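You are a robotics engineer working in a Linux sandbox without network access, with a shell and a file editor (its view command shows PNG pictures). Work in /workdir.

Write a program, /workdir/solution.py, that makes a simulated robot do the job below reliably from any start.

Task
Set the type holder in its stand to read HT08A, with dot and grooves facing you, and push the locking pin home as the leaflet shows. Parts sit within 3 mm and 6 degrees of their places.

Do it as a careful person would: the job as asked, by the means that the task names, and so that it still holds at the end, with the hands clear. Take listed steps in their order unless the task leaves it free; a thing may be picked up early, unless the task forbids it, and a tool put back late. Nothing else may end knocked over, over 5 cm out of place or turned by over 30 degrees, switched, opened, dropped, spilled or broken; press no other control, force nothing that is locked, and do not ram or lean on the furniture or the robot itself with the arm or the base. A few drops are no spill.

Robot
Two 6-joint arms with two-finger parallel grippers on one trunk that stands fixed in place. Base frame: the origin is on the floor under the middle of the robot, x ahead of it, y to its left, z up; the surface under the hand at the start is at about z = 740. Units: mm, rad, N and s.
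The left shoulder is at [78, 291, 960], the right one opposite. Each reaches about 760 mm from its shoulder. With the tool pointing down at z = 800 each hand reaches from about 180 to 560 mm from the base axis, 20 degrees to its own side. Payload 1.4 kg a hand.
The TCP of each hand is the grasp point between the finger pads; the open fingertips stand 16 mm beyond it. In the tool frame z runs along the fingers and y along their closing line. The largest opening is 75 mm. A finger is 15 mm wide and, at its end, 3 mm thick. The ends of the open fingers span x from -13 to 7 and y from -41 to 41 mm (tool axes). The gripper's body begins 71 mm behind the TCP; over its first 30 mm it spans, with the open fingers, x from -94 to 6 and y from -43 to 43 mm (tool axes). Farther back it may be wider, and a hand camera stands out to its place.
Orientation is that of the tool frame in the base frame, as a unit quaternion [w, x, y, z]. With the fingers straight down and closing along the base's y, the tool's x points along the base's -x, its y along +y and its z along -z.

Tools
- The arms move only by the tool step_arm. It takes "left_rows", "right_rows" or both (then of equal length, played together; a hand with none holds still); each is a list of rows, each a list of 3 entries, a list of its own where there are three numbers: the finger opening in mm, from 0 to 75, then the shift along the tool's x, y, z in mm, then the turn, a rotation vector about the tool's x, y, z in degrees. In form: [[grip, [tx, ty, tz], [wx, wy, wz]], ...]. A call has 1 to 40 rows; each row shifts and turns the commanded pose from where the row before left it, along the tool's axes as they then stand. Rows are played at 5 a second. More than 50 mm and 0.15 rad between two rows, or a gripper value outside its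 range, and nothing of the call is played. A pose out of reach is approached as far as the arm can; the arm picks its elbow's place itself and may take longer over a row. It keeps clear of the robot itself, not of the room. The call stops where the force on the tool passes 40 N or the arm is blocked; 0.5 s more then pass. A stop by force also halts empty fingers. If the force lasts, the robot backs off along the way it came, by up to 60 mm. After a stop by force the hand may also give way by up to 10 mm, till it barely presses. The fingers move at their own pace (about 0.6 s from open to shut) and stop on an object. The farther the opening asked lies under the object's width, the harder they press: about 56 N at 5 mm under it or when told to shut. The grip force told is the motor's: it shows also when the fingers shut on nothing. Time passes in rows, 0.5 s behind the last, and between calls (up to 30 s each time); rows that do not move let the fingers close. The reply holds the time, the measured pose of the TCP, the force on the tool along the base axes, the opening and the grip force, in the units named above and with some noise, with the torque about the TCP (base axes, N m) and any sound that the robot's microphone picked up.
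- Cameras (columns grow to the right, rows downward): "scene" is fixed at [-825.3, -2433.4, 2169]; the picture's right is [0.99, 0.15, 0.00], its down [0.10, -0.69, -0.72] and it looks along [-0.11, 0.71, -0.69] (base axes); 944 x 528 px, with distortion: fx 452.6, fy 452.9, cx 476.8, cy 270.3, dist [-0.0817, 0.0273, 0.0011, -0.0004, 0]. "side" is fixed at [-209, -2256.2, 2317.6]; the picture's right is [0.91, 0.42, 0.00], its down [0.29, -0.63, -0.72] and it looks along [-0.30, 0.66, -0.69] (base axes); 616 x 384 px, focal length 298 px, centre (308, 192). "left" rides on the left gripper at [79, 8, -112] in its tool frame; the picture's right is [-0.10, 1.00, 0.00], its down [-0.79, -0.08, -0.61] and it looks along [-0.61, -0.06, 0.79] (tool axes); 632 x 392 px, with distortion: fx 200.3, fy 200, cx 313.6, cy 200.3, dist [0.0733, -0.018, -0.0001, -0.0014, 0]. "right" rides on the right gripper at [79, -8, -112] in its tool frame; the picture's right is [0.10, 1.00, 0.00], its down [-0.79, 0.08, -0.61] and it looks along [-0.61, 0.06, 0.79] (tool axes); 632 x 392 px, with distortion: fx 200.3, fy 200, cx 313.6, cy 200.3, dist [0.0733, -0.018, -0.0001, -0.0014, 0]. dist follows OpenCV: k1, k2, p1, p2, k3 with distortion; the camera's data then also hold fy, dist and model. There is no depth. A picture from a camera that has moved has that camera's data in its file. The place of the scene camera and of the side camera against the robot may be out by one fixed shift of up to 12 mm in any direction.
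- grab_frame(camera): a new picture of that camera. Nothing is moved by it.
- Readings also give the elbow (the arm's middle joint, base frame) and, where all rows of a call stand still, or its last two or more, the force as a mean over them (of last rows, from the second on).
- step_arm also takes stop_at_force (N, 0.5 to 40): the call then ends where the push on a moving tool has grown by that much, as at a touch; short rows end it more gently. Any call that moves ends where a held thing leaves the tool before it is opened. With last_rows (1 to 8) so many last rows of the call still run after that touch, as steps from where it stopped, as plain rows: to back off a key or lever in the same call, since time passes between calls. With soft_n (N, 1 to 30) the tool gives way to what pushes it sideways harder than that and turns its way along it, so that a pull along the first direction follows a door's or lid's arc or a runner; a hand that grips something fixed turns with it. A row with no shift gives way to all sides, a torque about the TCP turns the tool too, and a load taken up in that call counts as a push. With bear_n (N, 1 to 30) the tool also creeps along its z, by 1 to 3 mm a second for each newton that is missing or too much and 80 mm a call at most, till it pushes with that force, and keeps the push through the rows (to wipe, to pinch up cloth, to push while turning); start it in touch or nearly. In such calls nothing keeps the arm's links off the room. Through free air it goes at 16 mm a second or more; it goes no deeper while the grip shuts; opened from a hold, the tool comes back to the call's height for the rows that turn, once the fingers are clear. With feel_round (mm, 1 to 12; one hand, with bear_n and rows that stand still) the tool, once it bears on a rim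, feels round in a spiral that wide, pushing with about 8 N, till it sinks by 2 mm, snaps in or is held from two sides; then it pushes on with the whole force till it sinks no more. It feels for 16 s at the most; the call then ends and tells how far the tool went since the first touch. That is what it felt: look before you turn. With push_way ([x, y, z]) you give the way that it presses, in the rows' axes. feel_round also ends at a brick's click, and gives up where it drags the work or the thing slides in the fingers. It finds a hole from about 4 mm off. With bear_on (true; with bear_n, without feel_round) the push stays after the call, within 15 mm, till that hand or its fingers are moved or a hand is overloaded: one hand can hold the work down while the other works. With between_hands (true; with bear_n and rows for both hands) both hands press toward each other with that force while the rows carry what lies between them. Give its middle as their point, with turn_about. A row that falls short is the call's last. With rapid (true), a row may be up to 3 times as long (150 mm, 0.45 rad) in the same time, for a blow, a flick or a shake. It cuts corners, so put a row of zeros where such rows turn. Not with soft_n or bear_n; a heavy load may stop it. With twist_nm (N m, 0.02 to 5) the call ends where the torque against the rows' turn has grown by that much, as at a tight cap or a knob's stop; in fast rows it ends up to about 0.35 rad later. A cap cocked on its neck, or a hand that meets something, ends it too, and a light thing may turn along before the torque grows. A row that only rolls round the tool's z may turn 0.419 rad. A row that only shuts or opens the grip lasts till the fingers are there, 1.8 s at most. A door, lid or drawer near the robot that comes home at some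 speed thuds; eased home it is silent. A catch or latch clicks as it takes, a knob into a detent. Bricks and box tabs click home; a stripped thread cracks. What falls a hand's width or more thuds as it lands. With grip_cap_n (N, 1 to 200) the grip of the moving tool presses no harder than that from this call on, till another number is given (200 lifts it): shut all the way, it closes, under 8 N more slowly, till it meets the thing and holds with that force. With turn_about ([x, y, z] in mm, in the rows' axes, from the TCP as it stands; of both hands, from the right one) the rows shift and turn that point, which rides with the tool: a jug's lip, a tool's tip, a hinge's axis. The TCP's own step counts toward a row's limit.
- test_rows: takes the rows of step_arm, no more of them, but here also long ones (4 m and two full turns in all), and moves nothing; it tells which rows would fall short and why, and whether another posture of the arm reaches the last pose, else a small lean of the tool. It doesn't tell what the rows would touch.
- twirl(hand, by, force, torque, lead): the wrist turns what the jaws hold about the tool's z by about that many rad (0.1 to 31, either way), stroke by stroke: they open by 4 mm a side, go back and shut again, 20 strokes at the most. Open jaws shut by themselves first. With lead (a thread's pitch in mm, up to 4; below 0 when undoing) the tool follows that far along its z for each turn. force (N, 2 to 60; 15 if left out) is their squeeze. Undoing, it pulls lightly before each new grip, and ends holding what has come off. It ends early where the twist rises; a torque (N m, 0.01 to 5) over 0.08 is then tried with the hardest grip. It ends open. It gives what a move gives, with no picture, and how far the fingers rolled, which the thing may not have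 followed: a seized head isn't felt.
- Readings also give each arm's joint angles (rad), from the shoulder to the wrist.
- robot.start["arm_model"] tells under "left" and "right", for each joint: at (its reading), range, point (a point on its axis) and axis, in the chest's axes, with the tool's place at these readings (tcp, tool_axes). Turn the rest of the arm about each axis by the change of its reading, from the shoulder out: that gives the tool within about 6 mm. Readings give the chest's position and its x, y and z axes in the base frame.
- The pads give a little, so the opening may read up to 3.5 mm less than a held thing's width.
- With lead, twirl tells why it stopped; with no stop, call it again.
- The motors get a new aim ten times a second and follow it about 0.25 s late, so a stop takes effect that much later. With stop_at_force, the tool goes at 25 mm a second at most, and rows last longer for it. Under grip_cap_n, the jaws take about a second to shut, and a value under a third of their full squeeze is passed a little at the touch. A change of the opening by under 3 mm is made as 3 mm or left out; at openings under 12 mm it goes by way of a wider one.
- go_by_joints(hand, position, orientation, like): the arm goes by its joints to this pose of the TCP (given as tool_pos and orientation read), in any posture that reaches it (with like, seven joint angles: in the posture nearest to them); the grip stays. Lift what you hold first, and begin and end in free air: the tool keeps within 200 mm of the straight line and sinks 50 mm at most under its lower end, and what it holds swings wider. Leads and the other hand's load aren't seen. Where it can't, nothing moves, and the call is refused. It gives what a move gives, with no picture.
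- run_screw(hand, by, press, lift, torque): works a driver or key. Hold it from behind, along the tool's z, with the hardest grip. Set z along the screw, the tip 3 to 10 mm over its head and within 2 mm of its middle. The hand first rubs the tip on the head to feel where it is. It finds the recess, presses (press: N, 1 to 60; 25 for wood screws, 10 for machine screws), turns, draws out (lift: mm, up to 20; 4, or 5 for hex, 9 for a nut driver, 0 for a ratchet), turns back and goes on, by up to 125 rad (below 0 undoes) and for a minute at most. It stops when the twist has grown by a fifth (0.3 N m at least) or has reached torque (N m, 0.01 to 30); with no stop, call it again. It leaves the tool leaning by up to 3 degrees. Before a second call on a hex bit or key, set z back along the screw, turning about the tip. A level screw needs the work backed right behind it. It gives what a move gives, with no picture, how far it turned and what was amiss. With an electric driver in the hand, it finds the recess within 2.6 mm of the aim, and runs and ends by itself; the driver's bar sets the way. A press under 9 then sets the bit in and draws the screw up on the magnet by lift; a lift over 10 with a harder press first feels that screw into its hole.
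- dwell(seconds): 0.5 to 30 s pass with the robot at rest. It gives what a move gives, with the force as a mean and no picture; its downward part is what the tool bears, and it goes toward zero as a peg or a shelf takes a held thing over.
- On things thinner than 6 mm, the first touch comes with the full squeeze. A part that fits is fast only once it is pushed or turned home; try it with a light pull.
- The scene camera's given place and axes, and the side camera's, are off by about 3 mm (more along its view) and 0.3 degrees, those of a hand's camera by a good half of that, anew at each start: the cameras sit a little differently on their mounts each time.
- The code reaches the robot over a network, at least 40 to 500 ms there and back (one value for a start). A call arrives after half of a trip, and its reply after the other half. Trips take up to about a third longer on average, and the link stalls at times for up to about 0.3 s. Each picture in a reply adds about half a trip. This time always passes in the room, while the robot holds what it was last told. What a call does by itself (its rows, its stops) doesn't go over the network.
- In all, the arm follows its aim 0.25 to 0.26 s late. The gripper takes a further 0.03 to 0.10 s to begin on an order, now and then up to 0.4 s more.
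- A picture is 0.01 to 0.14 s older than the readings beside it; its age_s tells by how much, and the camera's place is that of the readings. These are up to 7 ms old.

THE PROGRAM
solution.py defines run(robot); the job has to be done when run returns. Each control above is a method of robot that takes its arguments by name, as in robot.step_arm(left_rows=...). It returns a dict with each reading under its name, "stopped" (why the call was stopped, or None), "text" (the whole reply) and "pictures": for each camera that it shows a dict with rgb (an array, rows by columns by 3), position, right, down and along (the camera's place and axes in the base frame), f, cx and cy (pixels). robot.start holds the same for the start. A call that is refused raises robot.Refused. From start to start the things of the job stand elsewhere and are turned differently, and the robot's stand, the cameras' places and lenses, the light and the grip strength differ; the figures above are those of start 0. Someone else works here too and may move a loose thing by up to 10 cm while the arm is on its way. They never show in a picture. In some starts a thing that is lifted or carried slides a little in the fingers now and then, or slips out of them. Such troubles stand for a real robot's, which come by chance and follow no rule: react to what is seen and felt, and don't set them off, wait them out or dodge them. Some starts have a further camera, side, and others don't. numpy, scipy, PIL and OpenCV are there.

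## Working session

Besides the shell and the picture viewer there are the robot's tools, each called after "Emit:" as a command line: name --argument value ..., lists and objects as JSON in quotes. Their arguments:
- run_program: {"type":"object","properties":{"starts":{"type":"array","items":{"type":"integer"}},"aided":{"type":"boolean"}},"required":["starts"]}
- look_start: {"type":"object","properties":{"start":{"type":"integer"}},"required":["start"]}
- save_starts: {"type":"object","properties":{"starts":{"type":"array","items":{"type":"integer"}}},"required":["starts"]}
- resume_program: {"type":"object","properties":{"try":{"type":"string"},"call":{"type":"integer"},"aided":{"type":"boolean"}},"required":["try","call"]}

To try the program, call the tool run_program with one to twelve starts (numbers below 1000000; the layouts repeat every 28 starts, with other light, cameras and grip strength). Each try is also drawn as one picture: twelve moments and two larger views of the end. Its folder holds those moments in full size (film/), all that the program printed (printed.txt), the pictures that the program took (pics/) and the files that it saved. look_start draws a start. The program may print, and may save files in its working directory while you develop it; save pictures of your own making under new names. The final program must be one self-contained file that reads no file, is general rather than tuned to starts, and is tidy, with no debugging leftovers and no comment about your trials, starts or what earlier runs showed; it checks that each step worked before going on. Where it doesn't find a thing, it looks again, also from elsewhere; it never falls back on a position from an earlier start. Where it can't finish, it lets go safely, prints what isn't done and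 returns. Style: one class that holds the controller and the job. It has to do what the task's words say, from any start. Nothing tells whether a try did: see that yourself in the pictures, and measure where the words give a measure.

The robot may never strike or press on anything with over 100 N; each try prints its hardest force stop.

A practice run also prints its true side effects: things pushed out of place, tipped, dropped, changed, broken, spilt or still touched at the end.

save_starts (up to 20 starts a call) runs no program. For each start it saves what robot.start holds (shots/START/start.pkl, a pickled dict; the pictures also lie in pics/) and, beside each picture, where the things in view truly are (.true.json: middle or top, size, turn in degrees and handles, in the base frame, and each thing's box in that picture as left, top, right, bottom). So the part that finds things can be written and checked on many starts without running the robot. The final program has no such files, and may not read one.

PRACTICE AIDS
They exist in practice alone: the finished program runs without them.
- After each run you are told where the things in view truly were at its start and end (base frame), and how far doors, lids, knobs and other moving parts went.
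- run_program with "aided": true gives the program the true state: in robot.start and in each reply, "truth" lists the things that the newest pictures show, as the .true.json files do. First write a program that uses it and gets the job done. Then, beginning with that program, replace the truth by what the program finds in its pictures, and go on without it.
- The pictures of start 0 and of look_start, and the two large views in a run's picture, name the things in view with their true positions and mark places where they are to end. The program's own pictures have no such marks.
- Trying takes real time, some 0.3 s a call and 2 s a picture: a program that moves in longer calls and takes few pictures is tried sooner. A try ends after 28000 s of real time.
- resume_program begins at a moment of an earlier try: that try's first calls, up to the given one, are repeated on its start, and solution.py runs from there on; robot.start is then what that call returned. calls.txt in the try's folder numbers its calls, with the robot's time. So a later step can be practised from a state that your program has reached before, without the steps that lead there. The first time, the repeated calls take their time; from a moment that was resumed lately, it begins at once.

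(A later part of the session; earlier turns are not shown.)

```bash
cd /workdir && cat src/q_job.py
```

```text
    # ------------------------------------------------------------ handling

    def check_place(self, hand, thing, reach):
        """Makes sure that a part still lies about where it was; gives its pose by the arm's reckoning."""
        view, before = self.look(hand), thing.pose
        refit(thing, [view], spread((2, 2, 0.4), (0.4, 0.4, 3)), across_view(view, before[:3, 3], reach) * [1, 1, 0],
              self.others(thing), reaches=(3, 2, 1.5, 1.5), wobble=0.2)
        if thing.samples < 25:
            thing.pose = before
        elif thing.agreement < 0.33 or norm(thing.pose[:3, 3] - before[:3, 3]) > reach + 2:
            thing.pose = before
            self.lose(thing)
            raise Trouble(f"the {title(thing.name)} is not where it was")
        return view.reckoned @ inv(view.pose) @ thing.pose

    def grasp(self, thing, step):
        hand, arm = step.hand, self.arms[step.hand]
        tool = askew(thing.pose @ step.grasp, step.skew)
        way = way_up(tool)
        self.move(hand, self.raised(hand, tool, way), [tool])
        tool = askew(self.check_place(hand, thing, 9) @ step.grasp, step.skew)
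        arm.grip = step.opening
        self.straight(hand, moved(tool, 28 * way), 14)
        tool = askew(self.check_place(hand, thing, 4) @ step.grasp, step.skew)
        self.straight(hand, moved(tool, 3 * way), 6)
        self.settle(hand, moved(tool, 3 * way))
        if self.touch_down(hand, tool, way, spaced(0, thing.shape.sink, 1.8)[1:], 1.6):
            self.relax(hand)
        self.set_grip(hand, 0)
        arm.held, arm.stops, thing.grip, thing.lifted = thing, 0, inv(step.grasp), True
        self.check_hold(hand)

    def check_hold(self, hand):
        thing = self.arms[hand].held
        if not -3.5 < self.opening(hand) - span(thing.shape, inv(thing.grip)) < 1.5:
            self.arms[hand].held = None
            self.lose(thing)
            raise Trouble(f"the {title(thing.name)} is not in the grip")

    def lose(self, thing):
        if self.parts.get(thing.name) is thing or thing.lifted:
            self.last_seen[thing.name if thing.sure else None] = thing.pose[:3, 3]
        self.forget(thing)

    def side_view(self, hand, points, way):
        """The other hand's picture of some points, about along a way; if it can be, with a held pin over bare table."""
        def liking(sights):
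            beyond = shaft - sights[:, None] * ((shaft[:, 2] - TABLE) / np.maximum(sights[:, 2:], 0.1))[..., None]
            return abs(sights @ way) + 0.2 * np.sum(self.table_room(beyond, thing) > 5, axis=1)

        thing, other = self.arms[hand].held, other_hand(hand)
        shaft = apply(thing.pose, ROUND_SHAFT[norm(apply(thing.grip, ROUND_SHAFT) - PAD * EZ) > 25])
        view = thing.shape is PIN and self.look_at(other, [*points, *shaft], liking)
        return view or self.look_at(other, points, lambda sights: abs(sights @ way))

    def two_views(self, hand, points, axis, anchored):
        """This hand's picture, and so many from the other hand that the points show from two sides of an axis."""
        held, views, eyes = [arm.held for arm in self.arms.values() if arm.held], [], []
        for k in range(3):
            across = unit(np.cross(axis, eyes[-1] if eyes else EZ))
            view = self.side_view(hand, points, across) if k else self.look(hand)
            if view is None:
                break
            view.trusted = not anchored or anchor(view, self.fixed, self.others(*self.fixed) + held)
            views.append(view)
            if view.trusted and in_sight(view, np.array(points), ()).any():
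                eyes.append(unit(view.pose[:3, 3] - np.mean(points, axis=0)))
            if len(eyes) == 2:
                break
        return views

    def measure_grip(self, hand, points, axis, anchored, again=False):
        """Finds how the part sits in the hand; gives its pose in the tool as the arm reckons it."""
        thing = self.arms[hand].held
        self.check_hold(hand)
        views, others, shape = self.two_views(hand, points, axis, anchored), self.others(), detailed(thing)
        tool, blind = views[0].pose @ inv(true_mount(self.arms[hand])), not views[0].trusted and len(views) > 2
        views, side_views = views[blind:], views[1:]

        def fitted(pose, move, turn, *rounds):
            seen = sighting(shape, pose)
            for reaches in rounds:
                refit(seen, views, spread(3 if blind else move, turn, tool), others=others, reaches=reaches,
                      wobble=0.3 if anchored else 0.8)
            return seen

        slid = thing.shape.slides @ thing.grip
        slid = tool @ slid[box_distance(apply(inv(slid), [PAD * EZ])[:, 0], shape.boxes) < 7]
        scored = fit_for(shape, side_views) + side_views if shape is PIN else views
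        poses = distinct(slid, edge_score(shape.sketch, slid, scored, 1), 10, shape.boxes[-1], 5)
        fits = [fitted(pose, (3, 0.7, 3), (0.7, 4, 0.7), (4, 3, 2, 2, 1.5), (2, 1.5, 1.5))
                for pose in [tool @ thing.grip, *poses]]
        if again:
            fits[0] = fitted(tool @ thing.grip, (1, 0.5, 1), (0.5, 1, 0.5), (2, 2, 1.5, 1.5))
        merits = np.array([fit.agreement for fit in fits]) * (shape is not PIN or bool(side_views))
        if shape is PIN:  # its pitch doesn't show to the hand's own camera
            merits += 2 * edge_score(shape.sketch, np.array([fit.pose for fit in fits]), scored, 1)
        merits[0] += 0.16 if again else 0.05
        best = fits[merits.argmax()]
        thing.pose, thing.agreement = best.pose, best.agreement
        thing.grip = inv(tool) @ best.pose
        return inv(self.tool(hand)) @ best.pose

    def let_go(self, hand):
        arm = self.arms[hand]
        thing, arm.held = arm.held, None
        self.relax(hand)
        self.set_grip(hand, span(thing.shape, inv(thing.grip)) + 9)
        self.rise(hand)
        self.set_grip(hand, 75)

    def set_down(self, hand, thing, rest):
        self.move(hand, self.raised(hand, rest @ inv(thing.grip)), [rest @ inv(thing.grip)])
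        self.check_hold(hand)
        self.straight(hand, shift(z=25) @ rest @ inv(thing.grip), 12)
        tool = rest @ inv(self.measure_grip(hand, [apply(thing.pose, thing.shape.centre) - 10 * EZ], EZ, False))
        if not self.access(hand, thing, rest, inv(thing.grip)[None], held=True)[0][0] < np.inf:
            return self.rise(hand)
        self.straight(hand, shift(z=3) @ tool, 6)
        self.settle(hand, shift(z=3) @ tool)
        self.touch_down(hand, tool, EZ, range(2, 20, 4), 2)
        self.let_go(hand)
        thing.pose = rest
        self.rested.append((thing.name, rest))

    def lay_down(self, hand):
        """Lays what a hand holds on an open place, however it sits in the grip."""
        thing, load = self.arms[hand].held, self.load(hand)
        places, prices = self.open_places(thing)
        tools = (places[:, None] @ OUTLOOKS).reshape(-1, 4, 4)
        tools = shift(z=TABLE + 2 - apply(tools, np.vstack([HAND_CORNERS, load]))[..., 2].min(axis=1)) @ tools
        heights = apply(tools @ thing.grip, [thing.shape.centre])[:, 0, 2]
        ups = np.array([rest[2, :3] for rest, _ in thing.shape.rests])
        upright = np.max((tools @ thing.grip)[:, 2, :3] @ ups.T, axis=1)
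        costs = self.effort(hand, tools) + heights / 3 - 9 * upright + np.repeat(prices, len(OUTLOOKS))
        some = np.argsort(costs)[:300]
        tool = tools[some[np.argmin(costs[some] + crowding(self.clearance(hand, tools[some], load=load)))]]
        with self.risking(hand, tool):
            self.move(hand, self.raised(hand, tool), [tool])
            self.straight(hand, tool, 5)
            self.let_go(hand)
        self.lose(thing)

    def lead_in(self, hand, thing, seat, grip):
        """Leans the part into the hole's mouth, rubs it to the far wall, sets it upright and lowers it.

        Gives whether it went in."""
        def tool(height, aside=0.0, lean=0.0):
            return seat_pose(seat, height, aside, lean) @ inv(grip)

        def lead(*stops):
            """A stop holds the rows to it, height, aside, lean, press, sideways force and that force's turn."""
            rows = np.vstack([np.linspace(a[1:], b[1:], b[0] + 1)[1:] for a, b in zip(stops, stops[1:])])
            forces = rows[:, 4:5] * (rz(rows[:, 5])[:, :3, :3] @ unit(seat.low)) - np.outer(rows[:, 3], EZ)
            point = apply(grip @ seat.foot, seat.low)
            self.follow(hand, [tool(*row[:3]) for row in rows], forces @ seat.hole[:3, :3].T, point)
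            return apply(inv(seat.hole) @ self.tool(hand), point) - seat.low

        arm, bias, lean, press, slide = self.arms[hand], -seat.bias, seat.lean, seat.press, seat.slide
        self.straight(hand, tool(3, bias, lean), 2)
        self.settle(hand, tool(3, bias, lean), 0.7)
        landed = (-2, bias, lean, press, 0, 0)
        rim = lead((0, 3, bias, lean, 0, 0, 0), (4, *landed), (1, *landed))[2] - 1
        arm.goal = solve_joints(arm, tool(rim, bias, lean))[0]
        rubbing = [(3, rim, 0, lean, seat.keep, slide, turn) for turn in (0, 50, -50, 50, -50, 0)]
        upright, entered = (8, rim - 3, 0, 0, press, slide / 2, 0), (3, -11, 0, 0, press, slide / 4, 0)
        lead((0, rim, bias, lean, seat.keep, 0, 0), *rubbing)
        at = lead(rubbing[-1], upright)
        if at[2] > -2 or norm(at[:2]) > 7 or lead(upright, entered)[2] > -6.5:
            return False
        depths = np.linspace(seat.least, seat.depth, 9)
        room = self.clearance(hand, np.array([seat_pose(seat, -depth) for depth in depths]) @ inv(thing.grip))
        depth = depths[np.flatnonzero(np.r_[room[1:] < 1.5, True])[0]]
        push = seat.push if depth == seat.depth else press
        lead(entered, (int(depth / 4), -depth, 0, 0, press, 0, 0), (3, -depth, 0, 0, push, 0, 0))
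        return True

    def find_bore(self, hand, seat, grip):
        """Pokes round the bore's mouth with the pin's tip; gives the grip as it is then seen in the bore, or None."""
        probe = PROBES[sum(name == "pin" for name, _ in self.misses) % len(PROBES)]
        for down, aside in (0 * probe, probe, -probe):
            outside, inside = (seat.hole @ shift(down, aside, height) @ inv(grip @ seat.foot) for height in (5, -19))
            self.straight(hand, outside, 6)
            self.settle(hand, outside)
            self.straight(hand, inside, 3, hold=3)
            if (inv(seat.hole) @ self.tool(hand) @ grip @ seat.foot)[2, 3] < -11:
                grip = self.measure_grip(hand, apply(seat.hole, np.outer((3, 12), EZ)), seat.hole[:3, 2], True)
                return grip if in_bore(inv(seat.hole) @ self.arms[hand].held.pose @ seat.foot, 6, 5) else None
            self.straight(hand, outside, 6)
        return None

    def drive(self, hand, seat, grip):
        """Pushes the pin along the bore and firmly home. Where it sticks, its tip is swung round."""
        def tip():
            return inv(seat.hole) @ self.tool(hand) @ grip @ seat.foot

        def push(depths, force, swings=np.eye(4)):
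            poses = mouth @ swings @ shift(z=-np.array(depths)) @ inv(grip @ seat.foot)
            self.follow(hand, poses, -force * seat.hole[:3, 2], grip[:3, 3])

        depth, forces = -tip()[2, 3], [7, 5, 3]
        mouth = seat.hole @ shift(*apply(tip(), depth * EZ)[:2])
        while depth < seat.depth and forces:
            depths = spaced(depth, min(depth + 16, seat.depth + 2), 4)[1:]
            push(depths, 0)
            depth = depths[-1]
            if -tip()[2, 3] < min(depth - 4, seat.depth - 8):
                push([2 - tip()[2, 3]], forces.pop(), SWINGS)
                depth = -tip()[2, 3]
        for _ in range(3):
            for force in np.linspace(0, seat.push, 4)[1:]:
                push([depth], force)
            if -tip()[2, 3] < depth + 2 or depth > seat.depth + 8:
                break
            depth = -tip()[2, 3]

    def insert(self, hand, thing, seat):
        axis, mouth, grip = seat.hole[:3, 2], seat.hole[:3, 3], thing.grip

        def tool(height, aside=0.0, lean=seat.lean):
            return seat_pose(seat, height, aside, lean) @ inv(grip)

        self.move(hand, self.raised(hand, tool(seat.hover, 2)), [tool(0), tool(-seat.least, 0, 0)])
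        for height, aside in ((seat.hover, 2), (6, -seat.bias / 2)):
            self.check_hold(hand)
            self.straight(hand, tool(height, aside), 8)
            grip = self.measure_grip(hand, [mouth + 2 * axis, apply(thing.pose @ seat.foot, -EZ)], axis, True,
                                     height < seat.hover)
            if not self.seating(hand, thing, seat, inv(thing.grip)[None], True)[0] < np.inf:
                return self.rise(hand)
        self.give_way(hand, [tool(0), tool(-seat.least - 30, 0, 0), shift(z=50) @ tool(-seat.least, 0, 0)])
        entered = False
        try:
            if thing.shape is PIN:
                seen = self.find_bore(hand, seat, grip)
                entered, grip = seen is not None, grip if seen is None else seen
            else:
                entered = self.lead_in(hand, thing, seat, grip)
        finally:
            if not entered:
                self.straight(hand, tool(seat.hover), 6)
        if not entered:
            self.misses.append((thing.name, seat.index))
            raise Trouble(f"the {title(thing.name)} didn't go in")
        self.finish(hand, thing, seat, grip)

    def finish(self, hand, thing, seat, grip):
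        """Takes a part that has entered its seat home, lets go of it and checks it."""
        try:
            if thing.shape is PIN:
                self.give_way(hand, [seat_pose(seat, -share * seat.depth) @ inv(grip) for share in (0.5, 1.2)])
                self.drive(hand, seat, grip)
        except Trouble as trouble:
            print(trouble)
        finally:
            self.let_go(hand)
        self.check_seat(thing, seat, [self.look(hand)])

    def check_seat(self, thing, seat, views):
        """Measures from the front how far a part stands out of its seat. If it is home, it counts as fixed."""
        axis, home, others = seat.hole[:3, 2], seat_pose(seat, -seat.depth), self.others(thing)
        thing.pose, heights = home, np.outer(np.arange(-1, seat.depth + 3, 0.7), axis)
        for side in (0, -0.6, 0.6):
            front = self.look_from([seat.hole[:3, 3] + 8 * axis], unit(self.stand.pose[:3, :3] @ [side, -1, 0.7]))
            views = views + [front] * bool(front)
            seen = [view for view in views if anchor(view, self.fixed, self.others(*self.fixed))]
            thing.pose = home
            refit(thing, seen, spread((0.7, 0.7, 4), 1.2, seat.hole), heights, others, reaches=(2, 2, 1.5, 1.5),
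                  wobble=0.3)
            proud = (thing.pose[:3, 3] - home[:3, 3]) @ axis
            if thing.agreement > 0.36 and proud < 1.5:
                break
        if thing.agreement < 0.36:
            self.lose(thing)
            raise Trouble(f"the {title(thing.name)} isn't seen in its place")
        if thing.shape is TYPE:
            read = sighting(TYPE, thing.pose)
            read_type(read, sum(read_view(view, thing.pose, others) for view in seen), others)
            if read.sure and (read.name != thing.name or angle_between(read.pose, home) > 45):
                self.forget(thing)
                self.things.append(read)
                self.enrol(read)
                raise Trouble(f"the slot for {thing.name} reads wrong")
        if proud > 1.8:
            raise Trouble(f"the {title(thing.name)} isn't home")
        self.fixed.append(thing)

    # ------------------------------------------------------------ the job

    def seats(self, name):
        seats = holder_seats(self.stand.pose)
        if name != "holder":
            holder = self.parts["holder"].pose if self.done("holder") else seat_pose(seats[0], -seats[0].depth)
            seats = pin_seats(holder) if name == "pin" else type_seats(holder, WORD.index(name))
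        for index, seat in enumerate(seats):
            seat.index, seat.cost = index, seat.cost + self.misses.count((name, index))
        return seats

    def best_plan(self, thing, seats, only):
        """The plan for a part; one with a skew grip if there is none, or if grips have failed here."""
        step, bearer = self.plan(thing, seats, only, 0), self.holding(thing)
        failures = sum(norm(tool[:3, 3] - thing.pose[:3, 3]) < thing.shape.reach + 15 for _, tool in self.failures)
        if bearer or only == "seat" or step and failures < 2:
            return step
        return self.plan(thing, seats, only, 12)

    def carry(self, thing, seats, only=None):
        """One carry of a part: to its seat or to an open place, as the plan has it. Gives whether there was a way."""
        step = self.best_plan(thing, seats, only)
        if step is None and (self.holding(thing) or only != "seat" and self.shifted.count(thing.name) < 4):
            self.shifted.append(thing.name)
            step = self.best_plan(thing, (), "rest")
        if step:
            self.perform(thing, step, only == "seat")
        return bool(step)

    def perform(self, thing, step, entered):
        if not self.holding(thing):
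            with self.risking(step.hand, askew(thing.pose @ step.grasp, step.skew)):
                self.grasp(thing, step)
                if entered:
                    return self.finish(step.hand, thing, step.seat, thing.grip)
                self.rise(step.hand)
                self.check_hold(step.hand)
        if step.seat:
            with self.risking(step.hand, seat_pose(step.seat, -step.seat.least) @ step.grasp):
                self.insert(step.hand, thing, step.seat)
        elif step.rest is None:
            self.lay_down(step.hand)
        else:
            with self.risking(step.hand, step.rest @ step.grasp):
                self.set_down(step.hand, thing, step.rest)

    @contextmanager
    def risking(self, hand, tool):
        """If a step fails, later plans shun its tool pose."""
        self.failures.append((hand, tool))
        yield
        self.failures.pop()

    def put_aside(self, thing):
        return self.carry(thing, self.seats(thing.name) if thing.sure and thing.name in ORDER else (), "rest")

    def make_room(self, part, boxes, pose, gap):
        """Puts aside the nearest other loose part within a gap of some boxes; gives whether there was one."""
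        things = [thing for thing in self.others(part, *self.fixed) if thing.name in ORDER]
        gaps = [box_distance(apply(inv(pose) @ thing.pose, thing.shape.skin), boxes).min() for thing in things]
        for i in np.argsort(gaps):
            if gaps[i] < gap and self.shifted.count(things[i].name) < 4:
                self.shifted.append(things[i].name)
                if self.put_aside(things[i]):
                    return True
        return False

    def done(self, name):
        return self.parts.get(name) in self.fixed

    def unread(self):
        return [thing for thing in self.things if thing.shape is TYPE and self.parts.get(thing.name) is not thing]

    def find(self, name):
        """One more effort to find a part: where it was last seen, among unread types, or all over the table."""
        shape = {"holder": HOLDER, "pin": PIN}.get(name, TYPE)
        unread = self.unread() if shape is TYPE else []
        fresh = [thing for thing in unread if not thing.inspected]
        spares_known = set(LETTERS) - set(WORD) <= set(self.parts)
        loose = [thing for thing in unread if spares_known or thing.pose[2, 3] < TABLE + 19]
        if name in self.last_seen or None in self.last_seen:
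            point = self.last_seen.pop(name if name in self.last_seen else None)
            self.search(shape, self.look_round(point), self.area & (norm(COLUMNS - point[:2]) < 190))
        elif fresh:
            self.inspect(max(fresh, key=merit))
        elif loose:
            thing = max(loose, key=merit)
            thing.inspected = False
            self.carry(thing, self.seats(name), "rest")
        else:
            self.surveys.append(name)
            count = self.surveys.count(name)
            self.search(shape, self.survey((10 + 8 * count) * (-1) ** count), dilate(self.area, 8 * count - 7) > 0)
            if name not in self.parts and count % 2:
                self.search(shape, self.look_round(self.stand.pose[:3, 3]), self.area)

    def advance(self, name):
        """The next thing to be done for a part."""
        thing, seats = self.parts.get(name), self.seats(name)
        for arm in self.arms.values():
            if arm.held:
                return self.carry(thing, seats) if arm.held is thing else self.put_aside(arm.held)
        if thing is None:
            return self.find(name)
        if not thing.sure and not self.inspect(thing):
            if self.parts.get(name) is not thing:
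                return None
            only = "rest"
        else:
            boxes, gap = (HOLDER.hiding, 38) if name == "holder" else (thing.shape.boxes, 8)
            if self.make_room(thing, boxes, seat_pose(seats[0], -seats[0].depth), gap):
                return None
            only = "seat" if name == "pin" and in_bore(inv(seats[0].hole) @ thing.pose @ seats[0].foot, 0, 10) else None
        if not self.carry(thing, seats, only) and not self.make_room(thing, thing.shape.boxes, thing.pose, 90):
            self.lose(thing)
            raise Trouble(f"no way to grip the {title(name)}")

    def recover(self):
        """Brings both hands up clear, open unless they still hold a part that isn't caught fast."""
        for hand, arm in self.arms.items():
            if arm.held and arm.stops > 1:
                thing, arm.held = arm.held, None
                self.lose(thing)
            try:
                if arm.held:
                    self.check_hold(hand)
                    self.rise(hand)
            except Trouble as trouble:
                print(trouble)
            if not arm.held and arm.grip < 75:
                self.set_grip(hand, max(arm.grip, 24, self.opening(hand) + 9))
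                self.rise(hand)
                self.set_grip(hand, 75)

    def attempt(self, action, *arguments):
        """Does an action; after a mishap it tells of it and gets the hands clear."""
        try:
            return action(*arguments)
        except Exception as mishap:
            print(mishap)
            if action != self.recover:
                self.attempt(self.recover)

    def work(self):
        self.attempt(self.take_stock)
        for name in ORDER if self.room else ():
            for _ in range(60):
                if not self.done(name) and (name in self.parts or self.surveys.count(name) < 6):
                    self.attempt(self.advance, name)
            if not self.done(name):
                break
        for hand, arm in self.arms.items():
            for _ in range(2):
                if arm.held:
                    self.attempt(self.put_aside, arm.held)
            self.attempt(self.park, hand)
        missing = [title(name) for name in ORDER if not self.done(name)]
        print("Not in place: " + ", ".join(missing) if missing else f"The holder reads {WORD} and is locked.")


def run(robot):
    TypeSetter(robot).work()
```

```bash
cd /workdir && ./L 66 | cut -c1-170 | grep -v -E 'PLAY|grip |move ' | head -120
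```

```text
runs/100_start66
[118 t229] stock holder:0.51 pin:0.46 H:0.52 T:0.57 M:0.66 A:0.58 X:0.69 8:0.68? unread 0 stand [413.66  57.87 739.08] [  0.24   0.1  -89.06]
[118 t229] == CK holder
[118 t229] plan pin right c19.2 o30 [12. -0.  2.] x[ 1.  -0.  -0.2] z[-0.2  0.  -1. ] rest [491.53 -68.47 747.66] [   0.    -2.9 -135. ]
[120 t264]   place [-1.4 0.4 0.3 0.0 0.1 0.2] a0.43 n130 [1.7 0.8 0.0 -0.0 0.0 -0.8]
[122 t266]   place [-1.6 0.6 0.3 0.1 0.0 0.2] a0.43 n128 [0.1 -0.0 -0.1 -0.0 0.0 0.6]
[126 t273]   down False -3.5 [-0.8, -0.3, 4.4]
[135 t291]   down True 0.4 [3.4, 0.1, 6.8]
[139 t297] == CK holder
[139 t297] plan holder right c6.1 o43 [ 0.   0.  -9.5] x[ 0.9 -0.  -0.5] z[-0.5  0.  -0.9] low [-0.0 -9.0 -0.0]
[142 t306]   place [-0.8 2.3 1.7 0.3 -0.1 0.3] a0.59 n181 [1.4 1.4 -0.5 -0.0 0.0 -0.1]
[144 t307]   place [-0.9 1.3 0.9 0.1 0.0 0.1] a0.59 n180 [0.4 0.3 -0.3 -0.1 -0.1 -0.2]
[151 t316]   down False -2.6 [-0.4, -1.0, 1.8]
[173 t355]   lead True [2.3 0.3 -2.2]-3 [-0.1 -3.0 -4.0]-4 [-1.2 -1.8 -5.3]-4 [-0.5 -1.9 -9.4]-2 [-1.3 -1.8 -39.0]5
[181 t370]   seat a0.46 [0.36, 0.46] [0.5 0.1 0.1 -0.3 1.4 -0.2] 
[181 t370] == CK H
[181 t370] plan H right c14.4 o30 [0. 0. 0.] x[-1.  0.  0.] z[-0.  0. -1.] rest [380.  -60.  761.5] [  0.   0. -45.]
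[183 t382]   place [-0.2 -1.0 -0.8 0.1 0.1 -0.1] a0.64 n90 [0.2 0.2 -0.1 0.2 -0.2 1.1]
[185 t384]   place [-1.1 -0.3 -0.1 -0.0 0.3 0.0] a0.62 n90 [0.3 0.1 -0.1 0.1 -0.2 1.4]
[189 t390]   down False 0.0 [-0.4, 0.2, 2.2]
[194 t401]   ONE VIEW
[199 t410]   down True -4.8 [-1.8, -4.6, 12.2]
[203 t417] == CK H
[203 t417] plan H left c3.4 o30 [-3.  0. 11.] x[-1.   0.  -0.2] z[ 0.2  0.  -1. ] low [7.0 -7.0 0.0]
[206 t433]   place [-1.7 -0.5 0.0 -0.1 0.0 -0.2] a0.55 n90 [-0.7 1.6 -0.1 -0.1 -0.3 -0.1]
[208 t435]   place [-1.4 0.1 -0.1 0.0 0.1 -0.2] a0.57 n90 [0.3 0.1 -0.1 -0.4 0.1 -1.8]
[210 t438]   down False -1.5 [0.1, -0.2, 0.8]
[229 t472]   lead True [-4.4 3.3 -1.4]1 [-0.4 -1.4 -4.7]-0 [0.8 -2.6 -6.1]1 [-0.1 -1.4 -11.6]1 [-0.5 -1.4 -19.4]8
[237 t487]   seat a0.55 [0.59, 0.49] [0.0 -0.2 0.3 -0.0 0.3 0.2] 
[237 t487] == CK T
[237 t487] plan T left c4.8 o30 [3. 0. 6.] x[-1.  0.  0.] z[-0.  0. -1.] low [7.0 -7.0 0.0]
[239 t498]   place [-0.4 0.4 -0.1 0.1 -0.0 0.1] a0.56 n84 [0.3 -0.4 -0.1 0.1 -0.3 -2.2]
[241 t500]   place [-1.6 1.2 -0.4 -0.0 0.1 0.1] a0.53 n84 [-0.1 0.0 -0.2 0.1 -0.3 -1.2]
[248 t509]   down False 0.6 [0.0, 1.2, 1.0]
[270 t548]   lead True [-4.1 5.4 -0.5]4 [0.6 -0.8 -2.3]0 [0.9 -2.2 -6.3]-0 [0.3 -0.8 -11.1]-1 [-0.1 -0.3 -17.9]9
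[278 t561]   seat a0.52 [0.55, 0.51] [-0.0 -0.1 0.6 -0.4 0.5 -0.2] 
[278 t561] == CK 0
[341 t695]   find 0 False unread 0
[341 t695] == CK 0
[391 t804]   find 0 False unread 0
[391 t804] == CK 0
[442 t926]   find 0 False unread 0
[442 t926] == CK 0
[483 t1020]   find 0 False unread 0
[483 t1020] == CK 0
[527 t1130]   find 0 False unread 0
[527 t1130] == CK 0
[559 t1201]   find 0 False unread 0
[560 t1211] end 681
```

```bash
cd /workdir && cat src/n_find.py src/p_plan.py
```

```text
    # ------------------------------------------------------------ looking

    def look_at(self, hand, points, liking, reach=(175, 215, 270, 330, 400)):
        """A picture of the points from the free place whose line of sight is liked best, or None."""
        arm, points, here = self.arms[hand], np.array(points), self.tool(hand)
        targets = apply(arm.mount, (np.array(reach)[:, None, None] * SIGHTS).reshape(-1, 3))
        poses = (shift(*points.mean(axis=0)) @ OUTLOOKS[:, None] @ shift(*-targets.T)).reshape(-1, 4, 4)
        poses = np.concatenate([[here], poses[solve_joints(arm, poses)[1] > 0.12]])
        sights = (poses @ arm.mount)[:, :3, 3] - points.mean(axis=0)
        merits = (liking(unit(sights)) - np.maximum(norm(sights), reach[0]) / 700 - angle_between(poses, here) / 1500
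                  - norm(poses[:, :3, 3] - here[:3, 3]) / 4000 + 0.1 * (np.arange(len(poses)) == 0))
        order, tried = np.argsort(-merits), 0
        things = [thing for thing in self.others()
                  if box_distance(apply(inv(thing.pose), points), thing.shape.boxes).min() > 0]
        for some in np.array_split(order, len(order) // 60 + 1):
            for i in some[(self.clearance(hand, poses[some]) > 18) & (self.arm_gap(hand, poses[some]) > 33)]:
                view = Record(lens=arm.lens, pose=poses[i] @ true_mount(arm))
                view.clear = erode(self.clear_pixels(hand, view), 9)
                ray = points.mean(axis=0) + np.outer(np.arange(25, 150, 5), unit(sights[i]))
                barred = self.room and room_distance(self.room, ray).min() <= 0
                if in_sight(view, points, things).all() and not barred:
                    if i == 0 or self.travel(hand, poses[i]):
                        return self.look(hand)
                    tried += 1
                    if tried > 3:
                        return None
        return None

    def look_from(self, points, direction, reach=(175, 215, 270)):
        """A picture of the points from about this direction, by the free hand that is better placed."""
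        middle, free = np.mean(points, axis=0), [hand for hand in HANDS if not self.arms[hand].held]

        def nearest_sight(hand):
            arm = self.arms[hand]
            poses = shift(*middle) @ OUTLOOKS @ shift(*-apply(arm.mount, reach[0] * EZ))
            sights = unit((poses @ arm.mount)[:, :3, 3] - middle) @ direction
            return np.max(sights * (solve_joints(arm, poses)[1] > 0.12)) - norm(self.tool(hand)[:3, 3] - middle) / 4000

        for hand in sorted(free, key=nearest_sight, reverse=True):
            other = other_hand(hand)
            if other in free and norm(self.tool(other)[:2, 3] - middle[:2]) < 250:
                self.travel(other, PARKED[other][0])
            view = self.look_at(hand, points, lambda sights: 2 * sights @ direction, reach)
            if view:
                return view
        return None

    def look_round(self, point, count=6):
        """Pictures of a place and its surroundings from all sides."""
        point = np.r_[point[:2], TABLE + 45]
        views = [self.look_from([point], unit([np.cos(angle), np.sin(angle), 1.1 + 0.7 * (k % 2)]), (230, 270))
                 for k, angle in enumerate(np.linspace(0, 2 * np.pi, count, endpoint=False))]
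        return [view for view in views if view]

    def survey(self, turn=0):
        """Pictures of the whole table from both hands."""
        views = []
        for hand in HANDS[::-1]:
            self.park(other_hand(hand))
            for k, place in enumerate(SURVEY[hand]):
                pose = leaning(*place) @ rz(turn)
                q, margin = solve_joints(self.arms[hand], pose)
                if margin > 0.03 and self.travel(hand, pose):
                    self.follow(hand, [tool_pose(self.arms[hand], q + NUDGES[k % 8])], hold=1)
                    views.append(self.look(hand))
        return views

    def calibrate(self, views):
        for hand, arm in self.arms.items():
            own = [view for view in views if view.hand == hand]
            arm.hue = table_hue(own)
            for view in own:
                mark_table(view, arm.hue)
        for reach, cell, sigma, step in ((16, 3, 5, 16), (8, 1.5, 1.5, 28), (4, 1.2, 0.7, 24)):
            adjust_errors(self.arms, views, match_table(views, reach, cell, step), sigma)
        for arm in self.arms.values():
            arm.masks, arm.limits = {}, arm.limits + arm.errors[:6, None]
        self.table = table_map(views)

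    # ------------------------------------------------------------ finding things

    def take_stock(self):
        """Calibrates the arms, finds the stand and the parts, and maps what else is on the table."""
        views = self.survey()
        self.calibrate(views)
        for turn in (20, -20, None):
            solid, extent = hull(vote(views))
            self.stand = find_fixture(STAND, views, solid, extent, 25)
            if self.stand and self.stand.agreement > 0.4:
                break
            if turn is None:
                raise Trouble("the stand isn't found")
            views = views[::2] + self.survey(turn)
        self.things, self.fixed = [self.stand], [self.stand]
        self.area = extent & (COLUMNS[..., 1] > self.stand.pose[1, 3] - 330)
        for shape, name in ((TYPE_BLOCK, None), (HOLDER, "holder"), (HOLDER_BLOCK, None), (PIN, "pin"), (TYPE, "type")):
            if name:
                self.search(shape, views, self.area)
            else:
                block = find_fixture(shape, views, solid, self.area, 45, self.things)
                self.things += [block] if block and block.agreement > 0.4 else []
        self.room = map_room(views, self.things, self.stand)

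    def search(self, shape, views, area):
        """Looks in pictures for parts of a shape and takes note of those that show well."""
        known = self.others()
        votes = vote(views, [thing for thing in known if thing.shape is TYPE], known if shape is TYPE else ())
        if shape is TYPE:
            found, least = find_types(views, votes, area[..., None], known), 0.6
        elif shape is HOLDER:
            found, least = find_holder(views, hull(votes)[0], area, known), 0.44
        else:
            found, least = find_pin(views, votes, area, known), 0.36
        for thing in found:
            resting = shape is not PIN and come_to_rest(thing, views, known)
            likely = thing.agreement > (0.47 if resting and shape is TYPE and thing.pose[2, 3] < TABLE + 65 else least)
            if thing.evidence > READABLE or likely and (shape is not TYPE or abs(sunk(thing, known)) < 4):
                self.things.append(thing)
                self.enrol(thing)
        if self.room:
            clear_room(self.room, [thing for thing in found if thing in self.things and thing.sure])

    def enrol(self, thing):
        """Files a part under its name, in place of any earlier sighting."""
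        self.parts = {name: part for name, part in self.parts.items() if part is not thing}
        if thing.shape is not TYPE or thing.evidence > READABLE:
            earlier = self.parts.get(thing.name, thing)
            if earlier is not thing and earlier not in self.fixed:
                self.forget(earlier)
            self.parts.setdefault(thing.name, thing)

    def forget(self, thing):
        self.things = [other for other in self.things if other is not thing]
        self.parts = {name: part for name, part in self.parts.items() if part is not thing}

    def inspect(self, thing):
        """Looks at a part from more sides until it is sure what it is and which way it faces."""
        def sides():
            faces = [EZ, -EZ, -EY, EY, EX, -EX] if thing.shape is TYPE else [-EY, EY]
            for normal in np.array(faces) @ thing.pose[:3, :3].T:
                yield normal, 0
            for swing in (-25, 25) if thing.evidence > 5 else ():
                for normal in np.array([EZ, -EY]) @ thing.pose[:3, :3].T:
                    yield normal, swing

        views, agreements, others, thing.inspected = [], [], self.others(thing), True
        for normal, swing in sides():
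            if thing.sure or normal[2] < -0.6:
                continue
            rim = np.max(thing.shape.boxes[0] @ thing.pose[:3, :3].T @ normal)
            view = self.look_from([thing.pose[:3, 3] + (rim + 1) * normal], apply(rz(swing), unit(normal + 0.6 * EZ)),
                                  (150, 180, 220))
            if view is None:
                continue
            shown = as_shown(thing, view, others)
            views, agreements = views + [view], agreements + [shown.agreement] * int(shown.samples > 35)
            if len(agreements) > 2 and np.mean(sorted(agreements)[-2:]) < 0.42:
                self.lose(thing)
                return False
            if thing.shape is TYPE:
                read_type(thing, read_view(view, shown.pose, others), others)
                self.enrol(thing)
            else:
                turn_to_dot(thing, views, others)
        return thing.sure

    # ------------------------------------------------------------ planning

    def effort(self, hand, tools, lift=35, held=False):
        """A quick guess of how awkward it is to come down to each tool pose; inf where it can't be done.

        Here and below, a grip that is held and measured needs less to spare than one that is only planned."""
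        tilt, held = np.degrees(np.arccos(np.clip(-tools[:, 2, 2], -1, 1))), np.broadcast_to(held, len(tools))
        costs, some = np.full(len(tools), np.inf), np.flatnonzero(tilt < 62 + 6 * held)
        corners = apply(shift(z=2 * held[some]) @ tools[some], HAND_CORNERS)
        inside = (corners[..., 2] - CORNER_ROOM > TABLE - 1) & (corners[..., 1] < self.room.wall - 12)
        some = some[inside.all(axis=1)]
        margin = solve_joints(self.arms[hand], np.array([tools[some], shift(z=lift) @ tools[some]]))[1].min(axis=0)
        margin = np.maximum(margin + 0.05 * held[some], 0.08)
        costs[some] = np.where(margin > 0.08, (tilt[some] / 35) ** 2 + (0.2 / margin) ** 2, np.inf)
        failures = sum(alike(tools, failed) for side, failed in self.failures if side == hand)
        across = np.maximum(tools[:, 1, 3] * (1 if hand == "right" else -1) - 150, 0) / 40
        return costs + across + 2.0 * failures ** 2

    def access(self, hand, thing, pose, grasps, skews=np.zeros(3), held=False, barred=np.inf):
        """The cost of each grasp of a thing at a pose, and the opening to come with."""
        tools, widths, held = askew(pose @ grasps, skews), span(thing.shape, grasps), np.broadcast_to(held, len(grasps))
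        yaw, lean, _ = np.abs(skews).T
        efforts = self.effort(hand, tools, held=held) + 0.125 * yaw + 0.2 * lean
        efforts[(yaw + lean > 0) & (widths > ENDWISE)] = np.inf
        widths = widths + 3 * np.round((yaw * (0.26 + 0.02 * widths) + 0.15 * lean) / 3)
        costs, openings = np.full(len(grasps), np.inf), np.zeros(len(grasps))
        for width, (play, price) in product(np.unique(widths[np.isfinite(efforts)]), ((16, 0), (8, 1.5))):
            opening = round(min(width + play, 75))
            some = np.flatnonzero((widths == width) & (costs > efforts + price + 1))
            way = moved(tools[some], np.array([0, 12, 30])[:, None, None] * way_up(tools[some])).reshape(-1, 4, 4)
            room = self.clearance(hand, way, opening, apart=[thing])
            if thing.shape is HOLDER:
                P = apply(inv(pose) @ way, hand_points(opening)[0][::3])
                room[box_distance(P, HOLDER.boxes).min(axis=1) < 3] = -9
            cost = efforts[some] + price + crowding(room.reshape(3, -1).min(axis=0) + 2 * held[some], barred)
            openings[some[cost < costs[some]]] = opening
            costs[some] = np.minimum(costs[some], cost)
        return costs, openings

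    def skewed_access(self, hand, thing, rounds):
        """As access, with the best skew for each grasp that so many rounds of a random search find."""
        grasps, random = thing.shape.grasps, np.random.default_rng(len(self.failures))
        stubby = thing.shape is PIN or thing.shape is TYPE and abs(thing.pose[2, 2]) > 0.7
        widths = span(thing.shape, grasps)[:, None]
        limits = np.minimum(SKEW, np.select([widths == CORNERWISE, stubby & (widths > 5)], [5, JAMMING], 90))
        costs, openings, skews = np.full(len(grasps), np.inf), np.zeros(len(grasps)), np.zeros((len(grasps), 3))
        for k in range(rounds + 1):
            some = np.arange(len(grasps)) if k < 5 else np.argsort(costs + thing.shape.costs)[:20].repeat(8)
            tries = limits[some] * random.uniform(-1, 1, (len(some), 3)) * (k > 0)
            tries = tries if k < 5 else np.clip(skews[some] + 0.75 ** (k - 2) * tries, -limits[some], limits[some])
            found = self.access(hand, thing, thing.pose, grasps[some], tries, barred=99)
            for i, angles, cost, opening in zip(some, tries, *found):
                if cost < costs[i]:
                    costs[i], openings[i], skews[i] = cost, opening, angles
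        return np.where(costs < 99, costs, np.inf), openings, skews

    def seating(self, hand, thing, seat, grasps, held=False):
        """The cost of seating a part with each grasp."""
        if hand not in seat.hands:
            return np.full(len(grasps), np.inf)
        stages = [seat_pose(seat, height, 0, share * seat.lean) for height, share
                  in ((seat.hover, 1), (-1, 1), (-3, 0.5), (2, 0), (-seat.least, 0), (-seat.depth, 0))]
        costs = seat.cost + np.max([self.effort(hand, stage @ grasps, 0, held) for stage in stages[:-1]], axis=0)
        costs[span(thing.shape, grasps) != thing.shape.size[1]] = np.inf
        some = np.flatnonzero(np.isfinite(costs))
        room = np.min([[self.clearance(hand, stage @ grasps[some], thing.shape.size[1] + play, apart=[thing])
                        for stage in stages] for play in (-1, 4)], axis=0)
        costs[some] += crowding(np.min(room[:-1], axis=0) + 1.5 * np.broadcast_to(held, len(grasps))[some])
        costs[some] += room[-1] < 1.5
        return costs

    def table_room(self, P, thing):
        """How far the spots under points are from the table's rim and from all that stands on it but the thing."""
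        return at_voxels(self.room.table[..., None], P) * self.distance(P * [1, 1, 0] + (TABLE + 7) * EZ, [thing])

    def open_places(self, thing):
        """Frames on open parts of the table, and the cost of taking a part to each."""
        spots, radii = lattice(range(240, 600, 20), range(-200, 400, 20), [TABLE]), np.arange(0, 105, 8)
        free = np.all(self.table_room(spots[:, None, None] + radii[:, None, None] * SPOKES, thing) > 6, axis=2)
        free = radii[np.cumprod(free, axis=1).sum(axis=1) - 1] * free[:, 0]
        to_stand = norm(spots - self.stand.pose[:3, 3])
        costs = (120 / (free + 1.0) + norm(spots - thing.pose[:3, 3]) / 400 + to_stand / 600
                 + 9 * (free < min(thing.shape.reach, 30) + 10) + 9 * (to_stand < 110))
        places = distinct(shift(*spots.T), -costs, 10, np.zeros((1, 3)), 60)
        return places, costs[cKDTree(spots).query(places[:, :3, 3])[1]]

    def resting_places(self, thing):
        """Poses in which a part could stand on open parts of the table, and their costs."""
        rests = [(place @ rz(yaw) @ rest, near + cost * (1 if thing.sure else 5))
                 for place, near in zip(*self.open_places(thing)) if near < 9
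                 for rest, cost in thing.shape.rests for yaw in range(0, 360, 45)]
        poses, costs = np.array([pose for pose, _ in rests]).reshape(-1, 4, 4), np.array([cost for _, cost in rests])
        P = apply(poses, thing.shape.skin[::4])
        costs += sum(3.0 * alike(poses, rest) for name, rest in self.rested if name == thing.name)
        fits = np.all(self.table_room(P[:, :, None] + 14 * SPOKES[::4], thing) > 6, axis=(1, 2))
        return poses[fits], costs[fits]

    def plan(self, thing, seats, only, rounds):
        """The next carry of a part, or None: to its "seat", else to a "rest" where it can be gripped anew.

        only may name one of the two. Without seats any rest will do, and failing that the part is laid down anyhow."""
        grasps, weak, bearer = thing.shape.grasps, thing.shape.costs, self.holding(thing)
        if bearer:
            grasps, weak = np.concatenate([grasps, [inv(thing.grip)]]), np.r_[weak, np.inf]
            start, openings, skews = np.full((3, 2, len(grasps)), np.inf)
            start[HANDS.index(bearer), -1] = 0
        else:
            start, openings, skews = map(np.array, zip(*[self.skewed_access(hand, thing, rounds) for hand in HANDS]))
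            start += weak
        if not np.isfinite(start).any():
            return None

        def carry(costs, **goal):
            side, k = np.unravel_index(costs.argmin(), costs.shape)[-2:]
            return Record(hand=HANDS[side], grasp=grasps[k], opening=openings[side, k], skew=skews[side, k],
                          cost=costs.min(), **goal)

        direct, finish, held = None, None, np.isinf(weak)
        if seats:
            ways = np.array([[self.seating(hand, thing, seat, grasps, held) for hand in HANDS] for seat in seats])
            finish, k = ways.min(axis=0), np.min(start + ways, axis=(1, 2)).argmin()
            if only != "rest" and np.isfinite(start + ways[k]).any():
                direct = carry(start + ways[k], seat=seats[k])
            if only == "seat" or direct and direct.cost < finish.min() + REGRASP:
                return direct
        rests, prices = self.resting_places(thing)
        efforts = np.array([[self.effort(hand, rest @ grasps, held=held) for hand in HANDS] for rest in rests])
        efforts, checked = efforts + crowding(16), np.zeros(len(rests), bool)
        while len(rests):
            doubts = np.where(checked, 0, 0.3 * checked.sum() if checked.sum() < 48 else np.inf)
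            costs, chain = cheapest_chain(start, efforts, prices + doubts, weak, finish)
            if not costs.min() < (direct.cost if direct else np.inf):
                break
            if checked[chain].all():
                return carry(costs, seat=None, rest=rests[chain[0]])
            k = chain[checked[chain].argmin()]
            efforts[k], checked[k] = [self.access(hand, thing, rests[k], grasps, held=held)[0] for hand in HANDS], True
        return direct if seats else carry(start + 99, seat=None, rest=None)
```

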